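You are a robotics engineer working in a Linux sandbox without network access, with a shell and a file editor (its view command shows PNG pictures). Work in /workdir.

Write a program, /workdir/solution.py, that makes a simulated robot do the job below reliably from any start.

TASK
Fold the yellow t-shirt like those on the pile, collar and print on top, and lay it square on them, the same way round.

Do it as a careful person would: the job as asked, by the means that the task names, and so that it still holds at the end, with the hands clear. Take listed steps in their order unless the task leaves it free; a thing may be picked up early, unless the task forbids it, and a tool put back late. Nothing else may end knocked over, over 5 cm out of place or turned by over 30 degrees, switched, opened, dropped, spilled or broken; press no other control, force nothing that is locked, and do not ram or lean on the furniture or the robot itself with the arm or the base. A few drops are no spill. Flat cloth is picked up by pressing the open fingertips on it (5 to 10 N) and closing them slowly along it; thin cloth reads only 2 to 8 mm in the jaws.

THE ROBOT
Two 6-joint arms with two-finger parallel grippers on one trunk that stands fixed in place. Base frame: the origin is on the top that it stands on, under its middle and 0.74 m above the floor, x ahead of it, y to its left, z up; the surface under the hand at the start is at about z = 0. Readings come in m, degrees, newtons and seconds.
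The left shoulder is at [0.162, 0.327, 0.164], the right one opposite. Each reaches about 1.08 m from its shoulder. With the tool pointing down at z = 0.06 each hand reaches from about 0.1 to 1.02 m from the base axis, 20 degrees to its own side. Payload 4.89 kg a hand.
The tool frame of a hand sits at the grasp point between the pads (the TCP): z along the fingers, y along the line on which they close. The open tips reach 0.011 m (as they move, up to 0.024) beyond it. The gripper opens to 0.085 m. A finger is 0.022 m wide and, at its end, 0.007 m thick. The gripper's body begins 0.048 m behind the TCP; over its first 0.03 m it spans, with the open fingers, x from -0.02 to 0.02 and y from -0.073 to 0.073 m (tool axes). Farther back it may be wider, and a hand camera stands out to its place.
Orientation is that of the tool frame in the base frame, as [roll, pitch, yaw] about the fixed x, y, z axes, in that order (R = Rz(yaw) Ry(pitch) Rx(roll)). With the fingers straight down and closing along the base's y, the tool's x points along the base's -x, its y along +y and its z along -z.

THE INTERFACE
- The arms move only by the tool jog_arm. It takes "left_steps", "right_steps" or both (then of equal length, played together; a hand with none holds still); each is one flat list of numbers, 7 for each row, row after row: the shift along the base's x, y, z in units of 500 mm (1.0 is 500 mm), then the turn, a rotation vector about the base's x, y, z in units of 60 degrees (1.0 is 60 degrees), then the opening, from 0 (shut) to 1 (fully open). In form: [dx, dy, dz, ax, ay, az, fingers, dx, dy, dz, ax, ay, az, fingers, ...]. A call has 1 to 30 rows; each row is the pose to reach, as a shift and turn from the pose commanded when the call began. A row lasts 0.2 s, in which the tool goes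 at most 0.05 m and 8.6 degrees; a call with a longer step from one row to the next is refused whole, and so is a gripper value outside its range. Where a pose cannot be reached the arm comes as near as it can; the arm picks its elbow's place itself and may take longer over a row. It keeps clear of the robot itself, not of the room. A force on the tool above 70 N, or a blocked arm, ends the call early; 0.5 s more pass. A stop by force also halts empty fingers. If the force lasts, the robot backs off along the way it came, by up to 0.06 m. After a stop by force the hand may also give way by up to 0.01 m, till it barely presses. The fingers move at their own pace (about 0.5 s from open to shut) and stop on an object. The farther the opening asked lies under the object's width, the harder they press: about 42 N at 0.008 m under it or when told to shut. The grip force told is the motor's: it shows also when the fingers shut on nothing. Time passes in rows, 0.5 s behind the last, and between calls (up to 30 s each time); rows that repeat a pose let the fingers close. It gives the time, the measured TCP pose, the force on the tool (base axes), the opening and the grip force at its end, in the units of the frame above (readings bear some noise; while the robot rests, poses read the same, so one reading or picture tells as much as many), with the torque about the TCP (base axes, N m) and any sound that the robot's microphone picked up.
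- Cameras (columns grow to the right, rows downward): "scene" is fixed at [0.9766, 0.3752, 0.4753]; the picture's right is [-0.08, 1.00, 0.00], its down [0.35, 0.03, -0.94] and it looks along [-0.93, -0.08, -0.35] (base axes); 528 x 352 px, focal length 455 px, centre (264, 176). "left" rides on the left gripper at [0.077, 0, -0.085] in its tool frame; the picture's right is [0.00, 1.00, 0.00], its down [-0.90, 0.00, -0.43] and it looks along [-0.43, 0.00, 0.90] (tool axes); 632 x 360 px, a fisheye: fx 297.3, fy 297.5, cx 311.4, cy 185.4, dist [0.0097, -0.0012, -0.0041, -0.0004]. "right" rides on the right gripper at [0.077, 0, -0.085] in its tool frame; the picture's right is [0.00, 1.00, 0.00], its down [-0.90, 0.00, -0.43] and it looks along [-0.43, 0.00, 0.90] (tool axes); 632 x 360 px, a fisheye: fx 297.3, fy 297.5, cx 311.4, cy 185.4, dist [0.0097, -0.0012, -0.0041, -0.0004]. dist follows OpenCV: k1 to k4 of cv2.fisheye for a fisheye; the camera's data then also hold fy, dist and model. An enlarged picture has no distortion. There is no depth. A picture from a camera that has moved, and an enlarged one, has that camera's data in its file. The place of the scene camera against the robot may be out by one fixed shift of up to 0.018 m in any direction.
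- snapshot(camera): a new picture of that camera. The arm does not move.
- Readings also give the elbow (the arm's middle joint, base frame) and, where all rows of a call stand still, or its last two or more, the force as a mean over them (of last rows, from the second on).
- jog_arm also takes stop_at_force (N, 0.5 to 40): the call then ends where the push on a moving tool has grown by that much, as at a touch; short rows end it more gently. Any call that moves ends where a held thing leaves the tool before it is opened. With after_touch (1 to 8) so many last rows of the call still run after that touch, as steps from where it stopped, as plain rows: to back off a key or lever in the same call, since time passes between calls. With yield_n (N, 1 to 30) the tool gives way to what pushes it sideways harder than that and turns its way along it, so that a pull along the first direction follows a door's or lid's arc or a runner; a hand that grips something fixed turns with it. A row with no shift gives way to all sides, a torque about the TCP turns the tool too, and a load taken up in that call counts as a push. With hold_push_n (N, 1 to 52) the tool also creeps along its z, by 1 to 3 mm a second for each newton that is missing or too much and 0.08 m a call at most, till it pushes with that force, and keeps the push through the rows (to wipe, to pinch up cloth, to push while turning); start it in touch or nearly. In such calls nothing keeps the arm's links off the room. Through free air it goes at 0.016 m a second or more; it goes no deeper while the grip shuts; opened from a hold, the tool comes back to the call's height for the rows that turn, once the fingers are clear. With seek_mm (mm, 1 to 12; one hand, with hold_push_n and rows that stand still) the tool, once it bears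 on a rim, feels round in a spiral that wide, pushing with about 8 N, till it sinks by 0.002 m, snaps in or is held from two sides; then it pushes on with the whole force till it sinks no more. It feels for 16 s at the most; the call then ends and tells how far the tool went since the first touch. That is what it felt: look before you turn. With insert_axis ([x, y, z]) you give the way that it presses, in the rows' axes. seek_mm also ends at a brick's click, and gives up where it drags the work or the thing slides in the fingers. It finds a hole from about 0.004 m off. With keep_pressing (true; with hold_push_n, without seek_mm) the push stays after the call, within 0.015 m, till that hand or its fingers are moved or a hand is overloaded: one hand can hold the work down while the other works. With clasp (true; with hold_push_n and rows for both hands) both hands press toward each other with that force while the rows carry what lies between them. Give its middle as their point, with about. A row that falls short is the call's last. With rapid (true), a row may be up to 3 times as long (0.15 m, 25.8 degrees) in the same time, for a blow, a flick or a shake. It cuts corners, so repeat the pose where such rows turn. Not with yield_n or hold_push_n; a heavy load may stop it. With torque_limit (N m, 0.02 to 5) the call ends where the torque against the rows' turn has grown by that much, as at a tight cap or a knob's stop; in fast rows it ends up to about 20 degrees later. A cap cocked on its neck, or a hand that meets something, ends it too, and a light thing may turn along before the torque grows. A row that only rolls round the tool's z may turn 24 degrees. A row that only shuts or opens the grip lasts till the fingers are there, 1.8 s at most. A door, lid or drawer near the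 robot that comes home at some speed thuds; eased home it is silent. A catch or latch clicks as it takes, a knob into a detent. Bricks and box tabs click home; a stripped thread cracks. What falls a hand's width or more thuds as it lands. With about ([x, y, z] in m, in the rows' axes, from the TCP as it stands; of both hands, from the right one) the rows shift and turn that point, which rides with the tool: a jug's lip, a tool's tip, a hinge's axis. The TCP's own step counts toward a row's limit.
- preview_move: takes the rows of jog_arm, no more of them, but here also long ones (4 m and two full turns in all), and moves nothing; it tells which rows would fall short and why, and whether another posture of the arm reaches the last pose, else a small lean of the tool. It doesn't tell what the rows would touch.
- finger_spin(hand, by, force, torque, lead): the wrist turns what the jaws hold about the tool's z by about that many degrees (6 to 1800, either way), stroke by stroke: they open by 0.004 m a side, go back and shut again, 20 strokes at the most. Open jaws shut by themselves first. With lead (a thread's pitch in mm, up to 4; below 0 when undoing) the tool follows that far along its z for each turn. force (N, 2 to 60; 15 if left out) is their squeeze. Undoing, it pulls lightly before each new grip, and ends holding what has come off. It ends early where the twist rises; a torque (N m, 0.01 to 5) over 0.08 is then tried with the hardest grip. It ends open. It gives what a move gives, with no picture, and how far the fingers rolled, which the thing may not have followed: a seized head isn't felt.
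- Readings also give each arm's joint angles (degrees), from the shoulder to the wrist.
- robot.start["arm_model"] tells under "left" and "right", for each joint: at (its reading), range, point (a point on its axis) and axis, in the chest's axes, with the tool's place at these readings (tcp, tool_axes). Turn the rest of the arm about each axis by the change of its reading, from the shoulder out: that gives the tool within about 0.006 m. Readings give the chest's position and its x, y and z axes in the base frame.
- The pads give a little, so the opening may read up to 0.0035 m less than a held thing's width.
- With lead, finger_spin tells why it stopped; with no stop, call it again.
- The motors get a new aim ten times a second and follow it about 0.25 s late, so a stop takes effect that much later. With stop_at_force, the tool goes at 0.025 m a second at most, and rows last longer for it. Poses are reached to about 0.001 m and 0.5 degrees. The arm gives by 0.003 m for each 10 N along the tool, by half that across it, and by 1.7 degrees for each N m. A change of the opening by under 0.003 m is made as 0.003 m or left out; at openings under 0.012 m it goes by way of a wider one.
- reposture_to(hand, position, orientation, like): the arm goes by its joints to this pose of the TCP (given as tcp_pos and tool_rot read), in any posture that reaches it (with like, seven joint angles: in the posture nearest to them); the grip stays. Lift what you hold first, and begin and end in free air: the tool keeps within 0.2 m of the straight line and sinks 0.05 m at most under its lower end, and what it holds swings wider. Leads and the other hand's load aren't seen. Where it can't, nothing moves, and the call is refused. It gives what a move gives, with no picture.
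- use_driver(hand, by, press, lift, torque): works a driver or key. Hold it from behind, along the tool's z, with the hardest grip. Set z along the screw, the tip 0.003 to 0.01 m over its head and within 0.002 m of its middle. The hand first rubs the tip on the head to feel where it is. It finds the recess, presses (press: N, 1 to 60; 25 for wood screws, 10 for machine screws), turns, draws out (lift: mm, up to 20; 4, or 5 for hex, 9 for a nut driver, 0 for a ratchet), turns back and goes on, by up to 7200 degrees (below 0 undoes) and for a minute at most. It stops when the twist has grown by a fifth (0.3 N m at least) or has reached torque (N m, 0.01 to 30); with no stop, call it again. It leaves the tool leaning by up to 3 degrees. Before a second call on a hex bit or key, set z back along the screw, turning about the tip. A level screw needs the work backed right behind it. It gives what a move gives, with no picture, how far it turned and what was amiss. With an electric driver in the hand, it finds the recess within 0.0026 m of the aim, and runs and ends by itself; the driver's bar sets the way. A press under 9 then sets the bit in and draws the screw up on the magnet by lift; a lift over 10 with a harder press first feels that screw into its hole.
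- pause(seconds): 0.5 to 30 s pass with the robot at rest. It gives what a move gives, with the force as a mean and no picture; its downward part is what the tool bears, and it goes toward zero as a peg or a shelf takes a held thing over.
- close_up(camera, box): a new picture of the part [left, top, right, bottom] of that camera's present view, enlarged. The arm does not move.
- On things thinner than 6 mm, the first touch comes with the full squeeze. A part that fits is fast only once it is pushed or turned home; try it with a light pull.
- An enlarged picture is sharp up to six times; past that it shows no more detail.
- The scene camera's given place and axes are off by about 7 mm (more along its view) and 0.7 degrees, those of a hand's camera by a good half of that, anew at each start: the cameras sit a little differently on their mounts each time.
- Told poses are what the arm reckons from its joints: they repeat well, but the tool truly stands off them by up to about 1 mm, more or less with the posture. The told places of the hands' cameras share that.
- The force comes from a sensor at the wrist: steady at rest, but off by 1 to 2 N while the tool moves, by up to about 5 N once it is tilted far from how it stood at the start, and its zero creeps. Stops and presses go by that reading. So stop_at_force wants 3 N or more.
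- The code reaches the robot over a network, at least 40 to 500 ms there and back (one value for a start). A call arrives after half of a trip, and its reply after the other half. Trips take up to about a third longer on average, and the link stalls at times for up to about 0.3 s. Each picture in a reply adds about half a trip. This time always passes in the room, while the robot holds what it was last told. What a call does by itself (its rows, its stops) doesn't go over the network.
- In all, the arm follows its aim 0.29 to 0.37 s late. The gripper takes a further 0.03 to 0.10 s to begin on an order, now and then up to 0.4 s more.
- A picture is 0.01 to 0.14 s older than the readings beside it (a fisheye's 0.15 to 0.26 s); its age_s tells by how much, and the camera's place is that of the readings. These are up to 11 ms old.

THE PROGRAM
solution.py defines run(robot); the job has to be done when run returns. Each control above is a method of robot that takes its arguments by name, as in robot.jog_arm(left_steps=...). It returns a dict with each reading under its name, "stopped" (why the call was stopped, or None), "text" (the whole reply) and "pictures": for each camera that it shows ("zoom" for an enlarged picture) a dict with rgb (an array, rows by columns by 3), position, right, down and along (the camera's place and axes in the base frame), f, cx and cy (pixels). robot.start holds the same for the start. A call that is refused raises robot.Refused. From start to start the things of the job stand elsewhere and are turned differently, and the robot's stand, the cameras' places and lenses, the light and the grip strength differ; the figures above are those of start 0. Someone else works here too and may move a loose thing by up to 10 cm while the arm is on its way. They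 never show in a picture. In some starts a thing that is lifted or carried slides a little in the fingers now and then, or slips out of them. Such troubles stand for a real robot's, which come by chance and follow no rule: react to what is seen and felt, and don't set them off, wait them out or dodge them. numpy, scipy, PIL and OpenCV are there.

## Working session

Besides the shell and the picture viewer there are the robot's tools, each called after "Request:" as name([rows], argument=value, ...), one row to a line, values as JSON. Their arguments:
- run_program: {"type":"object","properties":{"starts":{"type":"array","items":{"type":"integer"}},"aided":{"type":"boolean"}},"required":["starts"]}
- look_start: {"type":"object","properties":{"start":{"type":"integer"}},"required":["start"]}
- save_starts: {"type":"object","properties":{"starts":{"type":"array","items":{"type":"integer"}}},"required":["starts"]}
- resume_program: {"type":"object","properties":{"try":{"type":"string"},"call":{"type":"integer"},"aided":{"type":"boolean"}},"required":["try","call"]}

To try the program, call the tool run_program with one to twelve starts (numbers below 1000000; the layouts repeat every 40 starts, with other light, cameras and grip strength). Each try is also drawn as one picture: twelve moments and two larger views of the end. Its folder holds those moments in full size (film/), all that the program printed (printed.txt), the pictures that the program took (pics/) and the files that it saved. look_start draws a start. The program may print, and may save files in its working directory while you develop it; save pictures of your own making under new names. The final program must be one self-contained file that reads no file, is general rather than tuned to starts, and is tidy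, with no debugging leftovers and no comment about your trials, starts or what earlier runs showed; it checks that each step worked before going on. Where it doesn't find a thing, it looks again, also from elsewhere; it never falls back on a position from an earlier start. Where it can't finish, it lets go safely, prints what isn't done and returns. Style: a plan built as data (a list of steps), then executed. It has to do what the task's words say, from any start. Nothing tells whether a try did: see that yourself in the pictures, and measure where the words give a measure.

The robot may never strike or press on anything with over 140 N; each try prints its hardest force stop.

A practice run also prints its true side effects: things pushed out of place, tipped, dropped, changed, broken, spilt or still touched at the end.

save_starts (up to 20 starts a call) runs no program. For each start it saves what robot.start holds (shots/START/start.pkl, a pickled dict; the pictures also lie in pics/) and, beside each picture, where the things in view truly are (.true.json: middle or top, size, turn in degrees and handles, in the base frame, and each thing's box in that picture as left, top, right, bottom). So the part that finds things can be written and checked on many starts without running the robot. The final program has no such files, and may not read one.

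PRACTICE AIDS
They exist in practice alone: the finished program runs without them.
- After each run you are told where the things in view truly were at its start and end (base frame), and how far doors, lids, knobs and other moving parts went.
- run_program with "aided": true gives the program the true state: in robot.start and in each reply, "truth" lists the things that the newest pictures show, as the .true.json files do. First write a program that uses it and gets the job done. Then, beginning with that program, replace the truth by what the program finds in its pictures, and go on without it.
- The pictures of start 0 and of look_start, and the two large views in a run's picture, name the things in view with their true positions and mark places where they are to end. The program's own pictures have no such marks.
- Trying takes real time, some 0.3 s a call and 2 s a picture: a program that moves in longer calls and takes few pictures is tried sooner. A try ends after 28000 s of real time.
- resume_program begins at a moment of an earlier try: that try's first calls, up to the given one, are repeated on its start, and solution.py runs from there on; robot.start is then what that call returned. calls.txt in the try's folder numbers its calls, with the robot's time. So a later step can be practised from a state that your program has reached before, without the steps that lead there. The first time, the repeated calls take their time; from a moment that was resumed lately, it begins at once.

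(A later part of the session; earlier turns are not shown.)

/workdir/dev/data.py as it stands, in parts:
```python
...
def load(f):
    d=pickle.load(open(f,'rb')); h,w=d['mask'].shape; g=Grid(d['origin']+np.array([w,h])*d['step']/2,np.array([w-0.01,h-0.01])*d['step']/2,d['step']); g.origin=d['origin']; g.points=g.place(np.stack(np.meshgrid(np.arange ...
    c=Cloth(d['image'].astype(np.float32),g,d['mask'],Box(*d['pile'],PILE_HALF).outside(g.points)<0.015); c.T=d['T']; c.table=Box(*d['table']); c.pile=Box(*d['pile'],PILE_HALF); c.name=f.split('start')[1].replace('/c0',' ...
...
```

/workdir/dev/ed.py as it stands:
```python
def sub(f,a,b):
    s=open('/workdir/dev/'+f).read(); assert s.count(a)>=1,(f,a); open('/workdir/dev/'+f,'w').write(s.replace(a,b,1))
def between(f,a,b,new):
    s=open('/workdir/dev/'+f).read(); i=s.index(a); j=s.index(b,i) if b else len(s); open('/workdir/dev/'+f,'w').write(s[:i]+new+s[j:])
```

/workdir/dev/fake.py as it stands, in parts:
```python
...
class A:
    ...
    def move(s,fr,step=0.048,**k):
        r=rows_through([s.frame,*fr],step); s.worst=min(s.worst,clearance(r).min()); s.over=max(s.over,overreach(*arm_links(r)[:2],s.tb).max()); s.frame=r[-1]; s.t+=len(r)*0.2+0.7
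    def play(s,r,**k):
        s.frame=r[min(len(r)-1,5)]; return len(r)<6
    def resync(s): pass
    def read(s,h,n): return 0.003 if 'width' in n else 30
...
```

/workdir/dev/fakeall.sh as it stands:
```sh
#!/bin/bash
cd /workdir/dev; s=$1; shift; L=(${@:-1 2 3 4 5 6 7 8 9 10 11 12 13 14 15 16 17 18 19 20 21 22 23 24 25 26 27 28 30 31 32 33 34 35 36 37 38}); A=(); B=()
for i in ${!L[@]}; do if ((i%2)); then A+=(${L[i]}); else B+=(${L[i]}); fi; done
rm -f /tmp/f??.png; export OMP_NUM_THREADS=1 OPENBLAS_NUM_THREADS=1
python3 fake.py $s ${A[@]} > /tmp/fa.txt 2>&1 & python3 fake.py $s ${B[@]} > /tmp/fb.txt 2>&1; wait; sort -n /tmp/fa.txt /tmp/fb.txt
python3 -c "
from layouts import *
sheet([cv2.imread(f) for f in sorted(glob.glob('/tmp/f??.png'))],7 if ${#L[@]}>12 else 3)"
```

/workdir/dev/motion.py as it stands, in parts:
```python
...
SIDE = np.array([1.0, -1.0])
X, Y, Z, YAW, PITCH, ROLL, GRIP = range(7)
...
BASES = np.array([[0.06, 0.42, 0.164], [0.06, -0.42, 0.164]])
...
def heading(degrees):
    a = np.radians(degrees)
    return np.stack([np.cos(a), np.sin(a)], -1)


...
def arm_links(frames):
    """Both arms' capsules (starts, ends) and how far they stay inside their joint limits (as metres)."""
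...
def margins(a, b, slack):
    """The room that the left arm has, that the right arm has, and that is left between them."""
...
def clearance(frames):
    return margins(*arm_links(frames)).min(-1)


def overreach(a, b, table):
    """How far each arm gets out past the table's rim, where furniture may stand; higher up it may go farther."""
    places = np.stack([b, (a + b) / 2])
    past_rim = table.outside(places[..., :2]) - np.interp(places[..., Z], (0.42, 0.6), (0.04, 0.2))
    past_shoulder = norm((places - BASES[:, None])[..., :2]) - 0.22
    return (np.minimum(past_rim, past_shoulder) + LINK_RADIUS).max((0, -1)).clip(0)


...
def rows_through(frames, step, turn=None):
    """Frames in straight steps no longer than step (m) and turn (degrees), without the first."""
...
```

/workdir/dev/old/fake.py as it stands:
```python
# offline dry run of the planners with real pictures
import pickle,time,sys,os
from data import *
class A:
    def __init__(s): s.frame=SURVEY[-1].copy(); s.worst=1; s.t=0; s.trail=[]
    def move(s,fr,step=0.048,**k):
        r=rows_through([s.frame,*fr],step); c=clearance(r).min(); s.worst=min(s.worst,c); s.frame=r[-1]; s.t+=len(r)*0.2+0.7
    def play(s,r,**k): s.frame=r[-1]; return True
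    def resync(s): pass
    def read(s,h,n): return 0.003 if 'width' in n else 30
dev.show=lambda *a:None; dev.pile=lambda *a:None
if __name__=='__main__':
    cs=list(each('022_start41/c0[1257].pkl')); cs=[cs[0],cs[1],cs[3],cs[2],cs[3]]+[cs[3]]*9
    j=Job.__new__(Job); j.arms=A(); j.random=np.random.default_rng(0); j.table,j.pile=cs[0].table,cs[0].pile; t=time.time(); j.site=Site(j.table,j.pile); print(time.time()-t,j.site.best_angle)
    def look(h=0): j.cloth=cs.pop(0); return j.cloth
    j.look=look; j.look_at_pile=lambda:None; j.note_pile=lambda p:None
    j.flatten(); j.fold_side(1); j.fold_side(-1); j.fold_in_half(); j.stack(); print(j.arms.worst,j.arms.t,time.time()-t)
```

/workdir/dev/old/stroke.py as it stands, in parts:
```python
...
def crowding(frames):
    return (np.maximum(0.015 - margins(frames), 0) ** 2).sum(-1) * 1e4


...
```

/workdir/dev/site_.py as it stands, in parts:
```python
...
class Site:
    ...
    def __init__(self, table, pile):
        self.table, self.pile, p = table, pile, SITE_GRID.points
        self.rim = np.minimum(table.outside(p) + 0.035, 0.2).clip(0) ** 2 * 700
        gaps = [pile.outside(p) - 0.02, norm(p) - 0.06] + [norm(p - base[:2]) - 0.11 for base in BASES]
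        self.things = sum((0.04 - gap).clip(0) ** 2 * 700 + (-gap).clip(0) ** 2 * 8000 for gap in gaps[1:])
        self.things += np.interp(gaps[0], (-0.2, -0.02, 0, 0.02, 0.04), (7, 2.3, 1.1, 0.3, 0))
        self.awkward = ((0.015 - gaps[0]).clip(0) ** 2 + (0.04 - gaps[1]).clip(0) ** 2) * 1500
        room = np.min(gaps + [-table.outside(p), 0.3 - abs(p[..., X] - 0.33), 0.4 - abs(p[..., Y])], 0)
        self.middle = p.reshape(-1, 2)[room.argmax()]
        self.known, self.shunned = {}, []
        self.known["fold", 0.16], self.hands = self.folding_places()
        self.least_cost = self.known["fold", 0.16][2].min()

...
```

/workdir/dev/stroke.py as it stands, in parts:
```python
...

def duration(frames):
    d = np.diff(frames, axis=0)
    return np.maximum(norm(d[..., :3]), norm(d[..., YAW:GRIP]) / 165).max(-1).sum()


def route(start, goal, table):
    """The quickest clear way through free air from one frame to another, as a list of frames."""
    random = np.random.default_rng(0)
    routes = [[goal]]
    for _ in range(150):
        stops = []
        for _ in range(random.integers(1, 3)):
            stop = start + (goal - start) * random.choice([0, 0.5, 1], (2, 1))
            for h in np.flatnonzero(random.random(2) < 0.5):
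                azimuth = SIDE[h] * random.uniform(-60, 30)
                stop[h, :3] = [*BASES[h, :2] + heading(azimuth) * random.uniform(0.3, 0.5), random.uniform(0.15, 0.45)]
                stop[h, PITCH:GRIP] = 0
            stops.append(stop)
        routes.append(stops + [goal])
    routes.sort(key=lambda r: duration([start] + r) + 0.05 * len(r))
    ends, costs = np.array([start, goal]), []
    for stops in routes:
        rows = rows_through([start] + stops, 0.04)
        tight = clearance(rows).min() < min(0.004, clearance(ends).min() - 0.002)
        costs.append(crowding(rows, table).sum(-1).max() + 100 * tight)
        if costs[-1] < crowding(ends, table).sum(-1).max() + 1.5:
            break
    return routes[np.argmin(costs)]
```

View /workdir/dev/v.png

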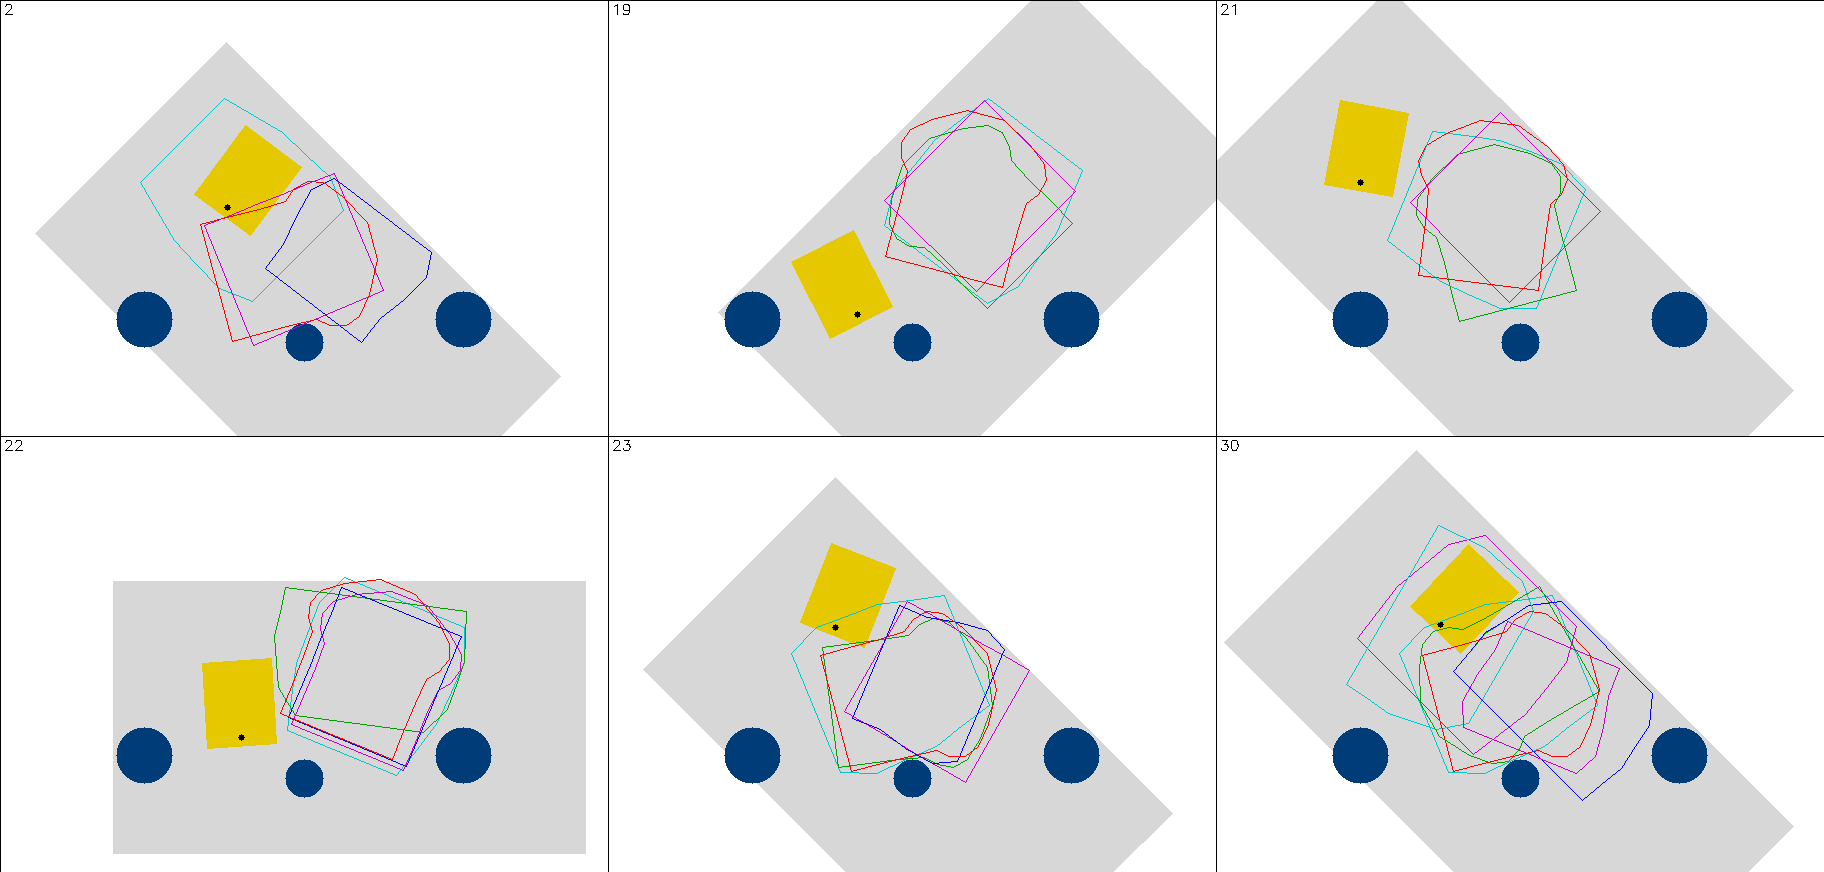

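```bash
cd /workdir/dev; python3 - <<'E'
from ed import *
sub('site_.py','np.interp(gaps[0], (-0.2, -0.02, 0, 0.02, 0.04), (7, 2.3, 1.1, 0.3, 0))','np.interp(gaps[0], (-0.11, -0.08, -0.02, 0, 0.02, 0.04), (16, 4, 2.3, 1.1, 0.3, 0))')
sub('fake.py','''        r=rows_through([s.frame,*fr],step);''','''        r=rows_through([s.frame,*fr],step)
        if clearance(r).min()<0 or overreach(*arm_links(r)[:2],s.tb).max()>0.1:
            import traceback; who=[f.name for f in traceback.extract_stack()][-4:-1]; print('   tight',who,round(clearance(r).min(),3),round(overreach(*arm_links(r)[:2],s.tb).max(),3)); pickle.dump((s.frame,fr,s.tb),open(f'/tmp/route_{time.time():.2f}.pkl','wb'))
        pass;''')
E
rm -f /tmp/route_*; time bash fakeall.sh 5 2 23 30 19 21 22; cat /tmp/fa.txt /tmp/fb.txt | cut -c1-100
```

```text
   tight ['flatten', 'look', 'go'] -0.002 0.0
   tight ['flatten', 'look', 'go'] -0.004 0.0
   tight ['flatten', 'look', 'go'] -0.008 0.115
   tight ['flatten', 'look', 'go'] -0.014 0.006
   tight ['flatten', 'look', 'go'] 0.005 0.131
   tight ['flatten', 'look', 'go'] 0.014 0.133
   tight ['flatten', 'look', 'go'] 0.018 0.154
   tight ['flatten', 'look', 'go'] 0.018 0.156
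   tight ['flatten', 'look', 'go'] 0.024 0.138
   tight ['flatten', 'look', 'go'] 0.027 0.116
   tight ['flatten', 'look', 'go'] 0.028 0.102
   tight ['spread', 'pinch', 'go'] 0.011 0.158
2 ok unr-142 ope-75 unt112 tur-38 folF-75 fol-75 least 8.3 room 0.000 over 0.158 t 205 cpu 60/98 lay [11.3, 8.9, 6.9, 2.2, 14.9, 12.4] fold [0.1, 0.2, 2.4, 1.1]
19 ok unr142 ope45 unt135 fol-15 least 2.3 room -0.008 over 0.115 t 138 cpu 23/44 lay [1.3, 1.2, 0.8, 3.3] fold [0.1, 0.3, 0.3, 1.0]
21 ok unr-112 ope15 unt-135 fol-8 least 1.8 room 0.005 over 0.131 t 141 cpu 18/39 lay [1.9, 1.4, 1.3, 5.1] fold [0.1, 0.0, 0.6, 0.3]
22 ok unr-22 unrF172 opeF-22 untF-22 folF-22 least 3.4 room 0.006 over 0.045 t 166 cpu 29/55 lay [6.0, 5.1, 2.2, 2.4, 5.1] fold [0.0, 0.6, 0.3, 0.1]
23 ok unr105 ope-83 unt-120 turF-112 fol-75 least 6.3 room -0.014 over 0.138 t 169 cpu 30/66 lay [8.6, 7.1, 4.9, 2.2, 11.8] fold [0.0, 0.1, 1.9, 1.2]
30 ok unr105 unr-45 unr-45 unrF-45 unr-120 opeF-75 unt112 turF-120 fol-75 least 6.8 room -0.004 over 0.133 t 266 cpu 58/124 lay [8.7, 6.0, 11.7, 7.2, 11.3, 8.5, 5.5, 4.6, 11.4] fold [0.1, 0.2, 1.7, 1.2]
   tight ['flatten', 'look', 'go'] -0.008 0.115
19 ok unr142 ope45 unt135 fol-15 least 2.3 room -0.008 over 0.115 t 138 cpu 23/44 lay [1.3, 1.2, 0.8
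22 ok unr-22 unrF172 opeF-22 untF-22 folF-22 least 3.4 room 0.006 over 0.045 t 166 cpu 29/55 lay [6.
   tight ['flatten', 'look', 'go'] 0.024 0.138
   tight ['flatten', 'look', 'go'] -0.014 0.006
23 ok unr105 ope-83 unt-120 turF-112 fol-75 least 6.3 room -0.014 over 0.138 t 169 cpu 30/66 lay [8.
   tight ['flatten', 'look', 'go'] 0.018 0.154
   tight ['flatten', 'look', 'go'] 0.018 0.156
   tight ['spread', 'pinch', 'go'] 0.011 0.158
   tight ['flatten', 'look', 'go'] 0.027 0.116
2 ok unr-142 ope-75 unt112 tur-38 folF-75 fol-75 least 8.3 room 0.000 over 0.158 t 205 cpu 60/98 lay
   tight ['flatten', 'look', 'go'] 0.005 0.131
21 ok unr-112 ope15 unt-135 fol-8 least 1.8 room 0.005 over 0.131 t 141 cpu 18/39 lay [1.9, 1.4, 1.3
   tight ['flatten', 'look', 'go'] -0.002 0.0
   tight ['flatten', 'look', 'go'] -0.004 0.0
   tight ['flatten', 'look', 'go'] 0.014 0.133
   tight ['flatten', 'look', 'go'] 0.028 0.102
30 ok unr105 unr-45 unr-45 unrF-45 unr-120 opeF-75 unt112 turF-120 fol-75 least 6.8 room -0.004 over
real	4m21.602s
user	6m36.181s
sys	0m13.809s
```

```bash
cd /workdir/dev; cat > t34.py <<'E'
from layouts import *
import time
for f in sorted(glob.glob('/tmp/route_*.pkl')):
    a,fr,tb=pickle.load(open(f,'rb')); b=fr[-1] if len(fr)<2 or not (fr[-1]==fr[-2]).all() or True else None
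    if fr[-1][0,GRIP]<0.9: b=fr[-3]
    t=time.time(); rr=route(a,b,tb); t=time.time()-t
    r=rows_through([a,*rr],0.04); m=margins(*arm_links(r)); o=overreach(*arm_links(r)[:2],tb)
    print(f[-9:-4],'ends clr',clearance(np.array([a,b])),'over',overreach(*arm_links(np.array([a,b]))[:2],tb).ravel(),'way',m.min(0),m.min(1).argmin(),len(r),o.max(0),f'{t:.1f}s')
    if m.min()<0: print(a,'\n',b)
E
python3 t34.py
```

```text
35.15 ends clr [0.014 0.014] over [0. 0. 0. 0.] way [ 0.009  0.033 -0.011] 1 28 [0.115 0.   ] 0.5s
[[  0.073  -0.229   0.156 -44.91    6.329  18.916   0.282]
 [  0.289  -0.446   0.156 -45.582 -40.007  25.902   0.282]] 
 [[  0.35   -0.093   0.52  -35.434  -7.529   0.      1.   ]
 [  0.29   -0.613   0.42  -40.      0.      0.      1.   ]]
73.51 ends clr [0.015 0.026] over [0.006 0.    0.    0.   ] way [0.018 0.022 0.023] 8 29 [0.155 0.   ] 0.5s
85.06 ends clr [0.014 0.029] over [0.007 0.    0.    0.   ] way [0.017 0.029 0.022] 8 29 [0.157 0.   ] 0.5s
87.62 ends clr [0.029 0.015] over [0.    0.    0.011 0.   ] way [0.008 0.04  0.089] 33 35 [0.159 0.131] 0.5s
88.74 ends clr [0.016 0.027] over [0.007 0.    0.    0.   ] way [0.032 0.027 0.074] 27 28 [0.12  0.079] 0.5s
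28.64 ends clr [0.018 0.032] over [0. 0. 0. 0.] way [0.005 0.011 0.042] 1 31 [0.132 0.   ] 0.5s
45.06 ends clr [0.019 0.032] over [0.003 0.    0.    0.   ] way [0.024 0.032 0.075] 5 21 [0.141 0.   ] 0.6s
56.67 ends clr [0.015 0.043] over [0. 0. 0. 0.] way [ 0.058 -0.014 -0.006] 2 25 [0.    0.006] 0.5s
[[  0.313   0.279   0.156  18.441 -42.064 -48.496   0.282]
 [  0.02    0.192   0.156  14.723   8.272 -14.937   0.282]] 
 [[  0.42    0.42    0.42    0.      0.      0.      1.   ]
 [  0.326   0.011   0.52    8.212 -20.      0.      1.   ]]
16.44 ends clr [0.021 0.041] over [0.001 0.    0.    0.   ] way [ 0.041 -0.002  0.137] 1 24 [0. 0.] 0.5s
[[  0.244   0.174   0.153  46.801 -10.759   0.836   0.282]
 [ -0.065  -0.122   0.157  45.803   7.831 -23.417   0.282]] 
 [[  0.29    0.613   0.42   40.      0.      0.      1.   ]
 [  0.329  -0.045   0.52   54.331 -20.      0.      1.   ]]
22.65 ends clr [0.012 0.058] over [0. 0. 0. 0.] way [ 0.012 -0.005  0.019] 1 30 [0. 0.] 0.5s
[[   0.38     0.483    0.152 -111.      37.668    0.128    0.282]
 [   0.1      0.208    0.157   65.438    4.547  -25.076    0.282]] 
 [[  0.42    0.42    0.42    0.      0.      0.      1.   ]
 [  0.291   0.173   0.45  149.677 -20.      0.      1.   ]]
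41.33 ends clr [0.015 0.026] over [0.005 0.    0.    0.   ] way [0.008 0.019 0.036] 1 20 [0.136 0.   ] 0.5s
53.04 ends clr [0.017 0.033] over [0.005 0.    0.    0.   ] way [0.026 0.032 0.069] 3 27 [0.105 0.075] 0.6s
```

```bash
cd /workdir/dev; python3 - <<'E'
from ed import *
between('stroke.py','def route(start','ZZZZ' if 0 else '    return routes[np.argmin(costs)]','''def detour(stops, start, goal, random):
    """The stops of a route with one more of them, or with one of them moved."""
    frames, k = [start, *stops, goal], random.integers(len(stops) + 1)
    added = k == 0 or len(stops) < 3 and random.random() < 0.5
    stop = frames[k] + (frames[k + 1] - frames[k]) * random.choice([0, 0.5, 1], (2, 1)) * added
    for h, kind in enumerate(random.integers(3, size=2)):
        if kind == 1:
            stop[h, :3] += random.uniform((-0.08, -0.1, 0), (0.15, 0.1, 0.1))
        elif kind == 2:
            azimuth = SIDE[h] * random.uniform(-60, 30)
            stop[h, :3] = [*BASES[h, :2] + heading(azimuth) * random.uniform(0.3, 0.5), random.uniform(0.15, 0.45)]
            stop[h, PITCH:GRIP] = 0
    return stops[:k - (not added)] + [stop] + stops[k:]


def route(start, goal, table):
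    """A quick and clear way through free air from one frame to another, as a list of frames."""
    random, ends = np.random.default_rng(0), np.array([start, goal])
    needed, unavoidable = min(0.004, clearance(ends).min() - 0.002), crowding(ends, table).sum(-1).max()

    def judged(stops):
        rows = rows_through([start, *stops, goal], 0.04)
        excess = max(crowding(rows, table).sum(-1).max() - unavoidable - 1, 0) + 100 * (clearance(rows).min() < needed)
        return excess + len(rows) / 20, excess, stops
    routes = [judged([])]
    while routes[0][1] > len(routes) / 200 and len(routes) < 400:
        stops = routes[random.integers(min(len(routes), 4))][2] if len(routes) > 60 and random.random() < 0.7 else []
        routes.append(judged(detour(stops, start, goal, random)))
        routes.sort(key=lambda option: option[0])
''')
s=open('stroke.py').read(); s=s.replace('    return routes[np.argmin(costs)]','    return routes[0][2] + [goal]')
i=s.index('def duration'); j=s.index('def detour'); s=s[:i]+s[j:]; open('stroke.py','w').write(s)
E
tail -42 stroke.py; grep -n duration *.py | grep -v "^t[0-9]"; python3 t34.py
```

```text
        marks.append(mark(places, held[:, Z] + up, held[:, FACING], held[:, LEAN], gap, free))
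    return marks


def turn_over_marks(held, reach, land, lean=30.0, arch=0.8):
    """Marks that carry the held edge over in an arch, inward by twice the reach."""
    inward = -heading(held[:, FACING]) * np.reshape(reach, (-1, 1))
    return [mark(held[:, :2] + inward * (1 - np.cos(t)), arch * np.asarray(reach) * np.sin(t) + land * t / np.pi,
                 held[:, FACING], lean * max(2 * t / np.pi - 1, 0), free=36)
            for t in np.radians([20, 45, 70, 90, 110, 135, 160, 180])]


def detour(stops, start, goal, random):
    """The stops of a route with one more of them, or with one of them moved."""
    frames, k = [start, *stops, goal], random.integers(len(stops) + 1)
    added = k == 0 or len(stops) < 3 and random.random() < 0.5
    stop = frames[k] + (frames[k + 1] - frames[k]) * random.choice([0, 0.5, 1], (2, 1)) * added
    for h, kind in enumerate(random.integers(3, size=2)):
        if kind == 1:
            stop[h, :3] += random.uniform((-0.08, -0.1, 0), (0.15, 0.1, 0.1))
        elif kind == 2:
            azimuth = SIDE[h] * random.uniform(-60, 30)
            stop[h, :3] = [*BASES[h, :2] + heading(azimuth) * random.uniform(0.3, 0.5), random.uniform(0.15, 0.45)]
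            stop[h, PITCH:GRIP] = 0
    return stops[:k - (not added)] + [stop] + stops[k:]


def route(start, goal, table):
    """A quick and clear way through free air from one frame to another, as a list of frames."""
    random, ends = np.random.default_rng(0), np.array([start, goal])
    needed, unavoidable = min(0.004, clearance(ends).min() - 0.002), crowding(ends, table).sum(-1).max()

    def judged(stops):
        rows = rows_through([start, *stops, goal], 0.04)
        excess = max(crowding(rows, table).sum(-1).max() - unavoidable - 1, 0) + 100 * (clearance(rows).min() < needed)
        return excess + len(rows) / 20, excess, stops
    routes = [judged([])]
    while routes[0][1] > len(routes) / 200 and len(routes) < 400:
        stops = routes[random.integers(min(len(routes), 4))][2] if len(routes) > 60 and random.random() < 0.7 else []
        routes.append(judged(detour(stops, start, goal, random)))
        routes.sort(key=lambda option: option[0])
    return routes[0][2] + [goal]
35.15 ends clr [0.014 0.014] over [0. 0. 0. 0.] way [0.014 0.041 0.011] 1 28 [0.    0.045] 0.7s
73.51 ends clr [0.015 0.026] over [0.006 0.    0.    0.   ] way [0.012 0.019 0.019] 3 27 [0.079 0.   ] 0.8s
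85.06 ends clr [0.014 0.029] over [0.007 0.    0.    0.   ] way [0.019 0.029 0.046] 3 27 [0.074 0.   ] 0.8s
87.62 ends clr [0.029 0.015] over [0.    0.    0.011 0.   ] way [0.006 0.04  0.037] 20 22 [0.158 0.   ] 0.8s
88.74 ends clr [0.016 0.027] over [0.007 0.    0.    0.   ] way [0.027 0.027 0.069] 5 23 [0.108 0.   ] 0.9s
28.64 ends clr [0.018 0.032] over [0. 0. 0. 0.] way [0.004 0.024 0.045] 3 25 [0.068 0.   ] 0.9s
45.06 ends clr [0.019 0.032] over [0.003 0.    0.    0.   ] way [0.008 0.032 0.062] 2 28 [0.073 0.   ] 0.9s
56.67 ends clr [0.015 0.043] over [0. 0. 0. 0.] way [ 0.058 -0.001  0.002] 6 35 [0.035 0.   ] 0.8s
[[  0.313   0.279   0.156  18.441 -42.064 -48.496   0.282]
 [  0.02    0.192   0.156  14.723   8.272 -14.937   0.282]] 
 [[  0.42    0.42    0.42    0.      0.      0.      1.   ]
 [  0.326   0.011   0.52    8.212 -20.      0.      1.   ]]
16.44 ends clr [0.021 0.041] over [0.001 0.    0.    0.   ] way [0.041 0.006 0.137] 1 21 [0.    0.016] 0.0s
22.65 ends clr [0.012 0.058] over [0. 0. 0. 0.] way [0.012 0.016 0.008] 0 27 [0.038 0.   ] 0.2s
41.33 ends clr [0.015 0.026] over [0.005 0.    0.    0.   ] way [0.007 0.021 0.063] 1 20 [0.116 0.   ] 0.8s
53.04 ends clr [0.017 0.033] over [0.005 0.    0.    0.   ] way [0.01  0.032 0.052] 3 27 [0.084 0.029] 0.9s
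```

```bash
cd /workdir/dev; sed -i 's/^CAP=400/CAP=450/' dev.py; python3 build.py dev; cat logs.py; cat logs.sh
```

```text
1550 lines
import sys,glob,re
r=sys.argv[1]; ks=sys.argv[2:] or sorted((d.split('start')[-1] for d in glob.glob(f'/workdir/runs/{r}_*')),key=lambda s:int(s.split('_')[0]))
for k in ks:
    out=[]
    for l in open(f'/workdir/runs/{r}_start{k}/log.txt'):
        l=l.rstrip().replace('np.float64',''); w=l.split()
        if not w or l.startswith('  ') or w[0] in('survey','side','half','Traceback','site','The'): continue
        if w[0]=='LOOK': out.append(f'|{w[1]}'); t=w[3]
        elif w[0]=='hems': n=re.findall(r'-?\d+\.\d+',l); out.append('/'.join(n[:3])+('up' if w[-1]=='True' else ''))
        elif w[0]=='lay': m=re.search(r'span (\S+) \[.*\] (\S+) flip (\w+) cost (\S+)',l); out.append(f"{w[1][:3]}{'F' if m[3]=='True' else ''}{float(m[2]):.0f} s{float(m[1]):.2f} c{float(m[4]):.1f}")
        elif w[0]=='fold': out.append(f'f{float(w[1]):.1f}')
        elif w[0]=='PILE': out.append(f'|P{w[1]}')
        else: out.append(l[:160]+';')
    print(f'== {k}:',*out,'t',t if out else '')
#!/bin/bash
python3 /workdir/dev/logs.py "$@"
```

Request:
run_program(starts=[642,682,623,663,630,670,619,659,621,622], aided=true)

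```text
start 642: the program did not end by itself; ended at 6661 s after 23823 calls; force stops 0; side effects: cs shirt is still touched; picture: runs/038_start642/film.png
truly, at the start (base frame, m): yellow painting t-shirt middle [0.221, -0.051, 0.026], its own corners (two of the hem, then the upper outer ends) [[0.203, -0.044, 0.001], [0.237, -0.102, 0.001], [0.259, -0.138, 0.005], [0.155, 0.022, 0.001]], the middle of its top edge [0.221, -0.166, 0.001], 24% lying open; folded yellow t-shirt middle [0.425, 0.147, 0.031], turned 51.0 degrees; folded yellow t-shirt middle [0.427, 0.152, 0.01], turned 48.0 degrees
truly, at the end (base frame, m): yellow painting t-shirt middle [0.225, 0.032, 0.006], its own corners (two of the hem, then the upper outer ends) [[0.013, 0.17, 0.005], [0.307, 0.248, 0.021], [0.474, 0.007, 0.012], [0.072, -0.152, 0.008]], the middle of its top edge [0.288, -0.153, 0.002], 87% lying open; folded yellow t-shirt middle [0.44, 0.155, 0.031], turned 47.0 degrees; folded yellow t-shirt middle [0.432, 0.154, 0.01], turned 48.0 degrees

start 682: the program ran to its end; ended at 218 s after 64 calls; force stops 0; side effects: none; picture: runs/038_start682/film.png
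truly, at the start (base frame, m): yellow painting t-shirt middle [0.221, -0.051, 0.026], its own corners (two of the hem, then the upper outer ends) [[0.203, -0.044, 0.001], [0.237, -0.102, 0.001], [0.259, -0.138, 0.005], [0.155, 0.022, 0.001]], the middle of its top edge [0.221, -0.166, 0.001], 24% lying open; folded yellow t-shirt middle [0.425, 0.147, 0.031], turned 51.0 degrees; folded yellow t-shirt middle [0.427, 0.152, 0.01], turned 48.0 degrees
truly, at the end (base frame, m): yellow painting t-shirt middle [0.324, 0.148, 0.026], its own corners (two of the hem, then the upper outer ends) [[0.39, 0.415, 0.003], [0.445, 0.167, 0.059], [0.185, -0.052, 0.008], [0.525, 0.132, 0.05]], the middle of its top edge [0.318, 0.001, 0.002], 55% lying open; folded yellow t-shirt middle [0.416, 0.167, 0.031], turned 53.0 degrees; folded yellow t-shirt middle [0.433, 0.148, 0.01], turned 48.0 degrees

start 623: the program ran to its end; ended at 251 s after 77 calls; force stops 0; side effects: cs shirt is still touched; picture: runs/038_start623/film.png
truly, at the start (base frame, m): yellow painting t-shirt middle [0.236, -0.034, 0.026], its own corners (two of the hem, then the upper outer ends) [[0.219, -0.026, 0.001], [0.25, -0.085, 0.001], [0.27, -0.123, 0.005], [0.174, 0.043, 0.001]], the middle of its top edge [0.231, -0.149, 0.001], 24% lying open; folded yellow t-shirt middle [0.48, 0.166, 0.031], turned 68.0 degrees; folded yellow t-shirt middle [0.485, 0.173, 0.01], turned 66.0 degrees
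truly, at the end (base frame, m): yellow painting t-shirt middle [0.184, 0.196, 0.005], its own corners (two of the hem, then the upper outer ends) [[0.4, 0.028, 0.006], [0.099, -0.063, 0.011], [-0.027, 0.219, 0.001], [0.368, 0.345, 0.001]], the middle of its top edge [0.132, 0.365, 0.006], 93% lying open; folded yellow t-shirt middle [0.48, 0.166, 0.031], turned 68.0 degrees; folded yellow t-shirt middle [0.485, 0.173, 0.01], turned 66.0 degrees

start 663: the program ran to its end; ended at 285 s after 102 calls; force stops 0; side effects: none; picture: runs/038_start663/film.png
truly, at the start (base frame, m): yellow painting t-shirt middle [0.236, -0.034, 0.026], its own corners (two of the hem, then the upper outer ends) [[0.219, -0.026, 0.001], [0.25, -0.085, 0.001], [0.27, -0.123, 0.005], [0.174, 0.043, 0.001]], the middle of its top edge [0.231, -0.149, 0.001], 24% lying open; folded yellow t-shirt middle [0.48, 0.166, 0.031], turned 68.0 degrees; folded yellow t-shirt middle [0.485, 0.173, 0.01], turned 66.0 degrees
truly, at the end (base frame, m): yellow painting t-shirt middle [0.489, 0.162, 0.056], its own corners (two of the hem, then the upper outer ends) [[0.38, 0.139, 0.049], [0.429, 0.222, 0.054], [0.464, 0.231, 0.065], [0.448, 0.154, 0.048]], the middle of its top edge [0.384, 0.183, 0.043], 26% lying open; folded yellow t-shirt middle [0.48, 0.166, 0.031], turned 68.0 degrees

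start 630: the program ran to its end; ended at 379 s after 125 calls; force stops 0; side effects: none; picture: runs/038_start630/film.png
truly, at the start (base frame, m): yellow painting t-shirt middle [0.223, 0.051, 0.026], its own corners (two of the hem, then the upper outer ends) [[0.211, 0.066, 0.001], [0.21, 0.0, 0.001], [0.21, -0.043, 0.005], [0.205, 0.149, 0.001]], the middle of its top edge [0.163, -0.047, 0.001], 24% lying open; folded yellow t-shirt middle [0.472, 0.149, 0.031], turned 45.0 degrees; folded yellow t-shirt middle [0.48, 0.155, 0.01], turned 42.0 degrees
truly, at the end (base frame, m): yellow painting t-shirt middle [0.493, 0.137, 0.06], its own corners (two of the hem, then the upper outer ends) [[0.432, 0.144, 0.043], [0.48, 0.236, 0.047], [0.521, 0.208, 0.06], [0.445, 0.133, 0.051]], the middle of its top edge [0.433, 0.232, 0.043], 27% lying open

start 670: the program ran to its end; ended at 477 s after 163 calls; force stops 0; side effects: none; picture: runs/038_start670/film.png
truly, at the start (base frame, m): yellow painting t-shirt middle [0.223, 0.051, 0.026], its own corners (two of the hem, then the upper outer ends) [[0.211, 0.066, 0.001], [0.21, 0.0, 0.001], [0.21, -0.043, 0.005], [0.205, 0.149, 0.001]], the middle of its top edge [0.163, -0.047, 0.001], 24% lying open; folded yellow t-shirt middle [0.472, 0.149, 0.031], turned 45.0 degrees; folded yellow t-shirt middle [0.48, 0.155, 0.01], turned 42.0 degrees
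truly, at the end (base frame, m): yellow painting t-shirt middle [0.192, -0.075, 0.007], its own corners (two of the hem, then the upper outer ends) [[0.124, -0.148, 0.021], [0.03, -0.218, 0.003], [0.334, -0.267, 0.011], [0.202, 0.184, 0.013]], the middle of its top edge [0.359, -0.012, 0.002], 75% lying open

start 619: the program ran to its end; ended at 463 s after 165 calls; force stops 0; side effects: none; picture: runs/038_start619/film.png
truly, at the start (base frame, m): yellow painting t-shirt middle [0.331, -0.095, 0.026], its own corners (two of the hem, then the upper outer ends) [[0.32, -0.11, 0.001], [0.385, -0.094, 0.001], [0.425, -0.083, 0.005], [0.242, -0.138, 0.001]], the middle of its top edge [0.442, -0.127, 0.001], 24% lying open
truly, at the end (base frame, m): yellow painting t-shirt middle [0.317, -0.218, 0.007], its own corners (two of the hem, then the upper outer ends) [[0.08, -0.128, 0.012], [0.325, 0.034, 0.01], [0.57, -0.199, 0.001], [0.194, -0.4, 0.01]], the middle of its top edge [0.395, -0.348, 0.002], 81% lying open

start 659: the program ran to its end; ended at 465 s after 174 calls; force stops 0; side effects: none; picture: runs/038_start659/film.png
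truly, at the start (base frame, m): yellow painting t-shirt middle [0.331, -0.095, 0.026], its own corners (two of the hem, then the upper outer ends) [[0.32, -0.11, 0.001], [0.385, -0.094, 0.001], [0.425, -0.083, 0.005], [0.242, -0.138, 0.001]], the middle of its top edge [0.442, -0.127, 0.001], 24% lying open
truly, at the end (base frame, m): yellow painting t-shirt middle [0.461, -0.11, 0.015], its own corners (two of the hem, then the upper outer ends) [[0.547, -0.066, 0.004], [0.516, -0.017, 0.005], [0.439, -0.067, 0.018], [0.498, -0.122, 0.018]], the middle of its top edge [0.537, -0.037, 0.002], 25% lying open

start 621: the program ran to its end; ended at 299 s after 114 calls; force stops 0; side effects: none; picture: runs/038_start621/film.png
truly, at the start (base frame, m): yellow painting t-shirt middle [0.337, 0.139, 0.026], its own corners (two of the hem, then the upper outer ends) [[0.322, 0.151, 0.001], [0.338, 0.086, 0.001], [0.349, 0.045, 0.005], [0.295, 0.228, 0.001]], the middle of its top edge [0.304, 0.029, 0.001], 24% lying open; folded yellow t-shirt middle [0.509, 0.406, 0.031], turned 78.0 degrees; folded yellow t-shirt middle [0.515, 0.415, 0.01], turned 76.0 degrees
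truly, at the end (base frame, m): yellow painting t-shirt middle [0.529, 0.406, 0.057], its own corners (two of the hem, then the upper outer ends) [[0.436, 0.393, 0.049], [0.456, 0.461, 0.044], [0.508, 0.448, 0.05], [0.512, 0.378, 0.05]], the middle of its top edge [0.413, 0.428, 0.043], 26% lying open

start 622: the program ran to its end; ended at 241 s after 93 calls; force stops 0; side effects: none; picture: runs/038_start622/film.png
truly, at the start (base frame, m): yellow painting t-shirt middle [0.26, -0.055, 0.026], its own corners (two of the hem, then the upper outer ends) [[0.243, -0.047, 0.001], [0.272, -0.107, 0.001], [0.292, -0.145, 0.005], [0.199, 0.023, 0.001]], the middle of its top edge [0.252, -0.17, 0.001], 24% lying open
truly, at the end (base frame, m): yellow painting t-shirt middle [0.198, 0.174, 0.057], its own corners (two of the hem, then the upper outer ends) [[0.122, 0.118, 0.046], [0.136, 0.271, 0.045], [0.152, 0.249, 0.052], [0.17, 0.124, 0.058]], the middle of its top edge [0.075, 0.174, 0.032], 30% lying open
```

```bash
cd /workdir; cp dev/old/solution_037.py solution.py; grep -n -v "^  \[" runs/038_start642/log.txt | head -40 | cut -c1-250; echo; sed -n '60,75p' runs/038_start642/log.txt | cut -c1-330; tail -3 runs/038_start642/log.txt | cut -c1-400; sed -n '60,75p' runs/038_start642/calls.txt
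```

```text
4:survey [0.099 0.014] 45.0 [0.428 0.147] 142.276
6:LOOK 1 t 13.8 area 0.035 pile [0.428 0.147] 142.276 ([[0.203, -0.044, 0.001], [0.237, -0.102, 0.001]], 0.24, 0.073)
7:site [0.155 0.23 ] -75.0 8.266
8:hems [(np.float64(0.44), np.float64(0.2), np.float64(0.268)), (np.float64(0.19), np.float64(0.07), np.float64(0.192))] False
14:lay unravel (1, 0) span 0.296 [0.155 0.035] 22.5 flip False cost 14.053 pick 0.0 way 0.231
19:LOOK 2 t 77.1 area 0.072 pile [0.428 0.147] 142.276 ([[0.345, 0.334, 0.018], [0.48, 0.216, 0.051]], 0.75, 0.072)
20:hems [(np.float64(0.67), np.float64(0.64), np.float64(0.231)), (np.float64(0.71), np.float64(0.62), np.float64(0.31))] False
25:lay open (1, 0) span 0.228 [ 0.26  -0.145] 105.0 flip False cost 7.439 pick 0.0 way 0.96
31:LOOK 3 t 109.0 area 0.091 pile [0.428 0.147] 141.97 ([[0.135, 0.198, 0.012], [0.287, 0.091, 0.002]], 0.62, 0.039)
32:hems [(np.float64(0.56), np.float64(0.49), np.float64(0.266)), (np.float64(0.64), np.float64(0.49), np.float64(0.236))] False
37:lay unravel (1, 0) span 0.453 [ 0.485 -0.04 ] 135.0 flip False cost 9.094 pick 0.524 way 0.81
42:LOOK 4 t 139.6 area 0.063 pile [0.428 0.147] 141.97 ([[0.625, 0.111, 0.002], [0.375, 0.069, 0.023]], 0.62, 0.059)
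43:hems [(np.float64(0.53), np.float64(0.51), np.float64(0.293)), (np.float64(0.6), np.float64(0.44), np.float64(0.21))] False
50:lay unravel (0, 1) span 0.499 [0.305 0.215] -45.0 flip False cost 8.812 pick 0.0 way 0.722
55:LOOK 5 t 174.6 area 0.034 pile [0.428 0.147] 141.97 ([[0.454, 0.322, 0.002], [0.52, 0.096, 0.049]], 0.52, 0.064)
56:hems [(np.float64(0.46), np.float64(0.34), np.float64(0.259)), (np.float64(0.58), np.float64(0.16), np.float64(0.213))] False
61:lay unravel (1, 0) span 0.15 [ 0.35  -0.145] 120.0 flip False cost 7.805 pick 0.0 way 0.376
66:LOOK 6 t 204.9 area 0.038 pile [0.427 0.147] 141.258 ([[0.259, 0.055, 0.002], [0.236, 0.083, 0.006]], 0.26, 0.064)
67:hems [(np.float64(0.56), np.float64(0.4), np.float64(0.288)), (np.float64(0.54), np.float64(0.37), np.float64(0.25))] False
73:lay unravel (1, 0) span 0.281 [0.23  0.335] -37.5 flip False cost 13.505 pick 0.101 way 2.977
78:LOOK 7 t 244.4 area 0.068 pile [0.427 0.147] 141.258 ([[0.503, 0.323, 0.002], [0.321, 0.434, 0.002]], 0.77, 0.058)
79:hems [(np.float64(0.73), np.float64(0.69), np.float64(0.249)), (np.float64(0.69), np.float64(0.64), np.float64(0.28))] False
85:lay open (1, 0) span 0.251 [0.155 0.23 ] -75.0 flip False cost 8.943 pick 0.088 way 1.545
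90:LOOK 8 t 283.2 area 0.126 pile [0.428 0.147] 141.306 ([[0.264, 0.227, 0.002], [0.039, 0.193, 0.005]], 0.86, 0.052)
91:hems [(np.float64(0.92), np.float64(0.95), np.float64(0.263)), (np.float64(0.73), np.float64(0.43), np.float64(0.32))] True
96:lay untwist (1, 0) span 0.313 [ 0.305 -0.145] 112.5 flip False cost 7.849 pick 0.015 way 1.187
101:LOOK 9 t 314.0 area 0.125 pile [0.428 0.147] 141.52 ([[0.301, 0.253, 0.005], [0.034, 0.15, 0.005]], 0.89, 0.051)
102:hems [(np.float64(0.9), np.float64(0.91), np.float64(0.302)), (np.float64(0.72), np.float64(0.35), np.float64(0.265))] True
109:lay turn (0, 1) span 0.288 [0.245 0.05 ] -105.0 flip True cost 3.906 pick 1.107 way 1.24
115:LOOK 10 t 358.6 area 0.081 pile [0.428 0.147] 141.52 ([[0.114, 0.094, 0.012], [0.393, 0.014, 0.013]], 0.55, 0.051)
116:hems [(np.float64(0.54), np.float64(1.1), np.float64(0.306)), (np.float64(0.37), np.float64(0.89), np.float64(0.319))] False
122:lay fold (1, 0) span 0.288 [0.155 0.23 ] -75.0 flip False cost 12.304 pick 0.187 way 1.309
127:LOOK 11 t 390.9 area 0.13 pile [0.438 0.154] 138.446 ([[0.006, 0.194, 0.002], [0.301, 0.268, 0.019]], 0.9, 0.048)
128:hems [(np.float64(0.93), np.float64(0.84), np.float64(0.317)), (np.float64(0.76), np.float64(0.64), np.float64(0.27))] False

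  [1233s t=190.5] l:[0.23, -0.009, 0.554] F[0.6, -3.5, -0.8] w0.0037 g28.7 r:[0.23, -0.171, 0.553] F[-1.1, 2.5, 0.3] w0.0031 g28.5 stopped in row 4 (right hand): the force on the tool changed by as much as was asked; the 
lay unravel (1, 0) span 0.15 [ 0.35  -0.145] 120.0 flip False cost 7.805 pick 0.0 way 0.376
  [1278s t=195.1] l:[0.158, 0.339, 0.554] F[-0.4, -1.6, -1.4] w0.0037 g28.9 r:[0.033, 0.257, 0.553] F[0.5, 0.6, 0.0] w0.0031 g28.5 
  [1321s t=199.4] l:[0.408, -0.098, 0.032] F[-1.5, -0.6, 0.1] w0.0037 g29.0 r:[0.28, -0.177, 0.032] F[1.1, 1.2, 0.0] w0.0031 g28.8 
  [1335s t=201.7] l:[0.428, -0.13, 0.153] F[0.2, -0.6, -0.6] w0.0236 g0.1 r:[0.297, -0.213, 0.156] F[0.9, 1.3, -0.9] w0.0236 g0.0 
  [1339s t=204.9] l:[0.42, 0.421, 0.42] F[0.1, -0.7, -0.1] w0.0853 g0.2 r:[0.288, 0.002, 0.52] F[-1.6, -2.2, 1.4] w0.0853 g0.0 
LOOK 6 t 204.9 area 0.038 pile [0.427 0.147] 141.258 ([[0.259, 0.055, 0.002], [0.236, 0.083, 0.006]], 0.26, 0.064)
hems [(np.float64(0.56), np.float64(0.4), np.float64(0.288)), (np.float64(0.54), np.float64(0.37), np.float64(0.25))] False
  [1357s t=214.2] l:[0.253, 0.123, 0.17] F[0.3, -0.3, 0.0] w0.0381 g0.1 r:[0.283, -0.155, 0.181] F[0.1, -0.4, 0.5] w0.0381 g0.0 
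  [1360s t=215.7] l:[0.234, 0.09, 0.063] F[0.4, -0.3, 0.2] w0.0332 g0.0 r:[0.282, -0.172, 0.064] F[-0.2, -0.1, 0.7] w0.0332 g0.0 
  [1377s t=218.1] l:[0.244, 0.076, 0.027] F[-0.8, 2.4, 10.1] w0.0031 g28.0 r:[0.278, -0.157, 0.026] F[-2.0, -3.4, 12.0] w0.0037 g28.9 
  [1415s t=222.5] l:[0.23, 0.028, 0.553] F[0.1, -0.5, -0.6] w0.0028 g26.6 r:[0.23, -0.207, 0.553] F[-0.2, 0.1, -0.6] w0.0031 g29.5 
  [1431s t=225.0] l:[0.23, 0.056, 0.553] F[0.2, -2.5, -0.5] w0.0028 g26.4 r:[0.23, -0.236, 0.553] F[0.3, 1.8, -0.7] w0.0031 g28.7 stopped in row 8 (left hand): the force on the tool changed by as much as was asked; the c
lay unravel (1, 0) span 0.281 [0.23  0.335] -37.5 flip False cost 13.505 pick 0.101 way 2.977
  [1479s t=231.3] l:[0.721, 0.135, 0.554] F[0.4, -0.3, -0.7] w0.0028 g26.3 r:[0.556, -0.094, 0.554] F[-0.1, 0.4, 0.1] w0.0031 g29.1 
  [1528s t=236.9] l:[0.332, 0.451, 0.032] F[0.6, -1.2, 1.3] w0.0028 g26.6 r:[0.142, 0.216, 0.03] F[-0.3, 3.6, -2.2] w0.0031 g28.5 
  [2198s t=398.7] l:[0.012, 0.186, 0.065] F[1.2, -0.1, -1.9] w0.0329 g0.1 r:[0.293, 0.26, 0.063] F[-0.3, 0.2, 0.4] w0.0335 g0.1 
  [2208s t=401.1] l:[0.017, 0.171, 0.028] F[0.9, 2.3, 5.7] w0.0059 g2.5 r:[0.297, 0.244, 0.026] F[-0.2, 1.7, 5.1] w0.0047 g3.7 
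  [2223s t=403.6] l:[0.017, 0.171, 0.029] F[1.2, 0.2, -1.3] w0.0031 g28.9 r:[0.297, 0.245, 0.027] F[-0.5, -0.5, 0.6] w0.0037 g29.0 
60 190.5 s jog_arm
61 195.1 s jog_arm
62 199.4 s jog_arm
63 201.7 s jog_arm
64 204.9 s jog_arm
65 205.1 s snapshot
66 205.9 s close_up
67 214.2 s jog_arm
68 215.7 s jog_arm
69 218.1 s jog_arm
70 222.5 s jog_arm
71 225.0 s jog_arm
72 231.3 s jog_arm
73 236.9 s jog_arm
74 239.4 s jog_arm
75 244.4 s jog_arm
```

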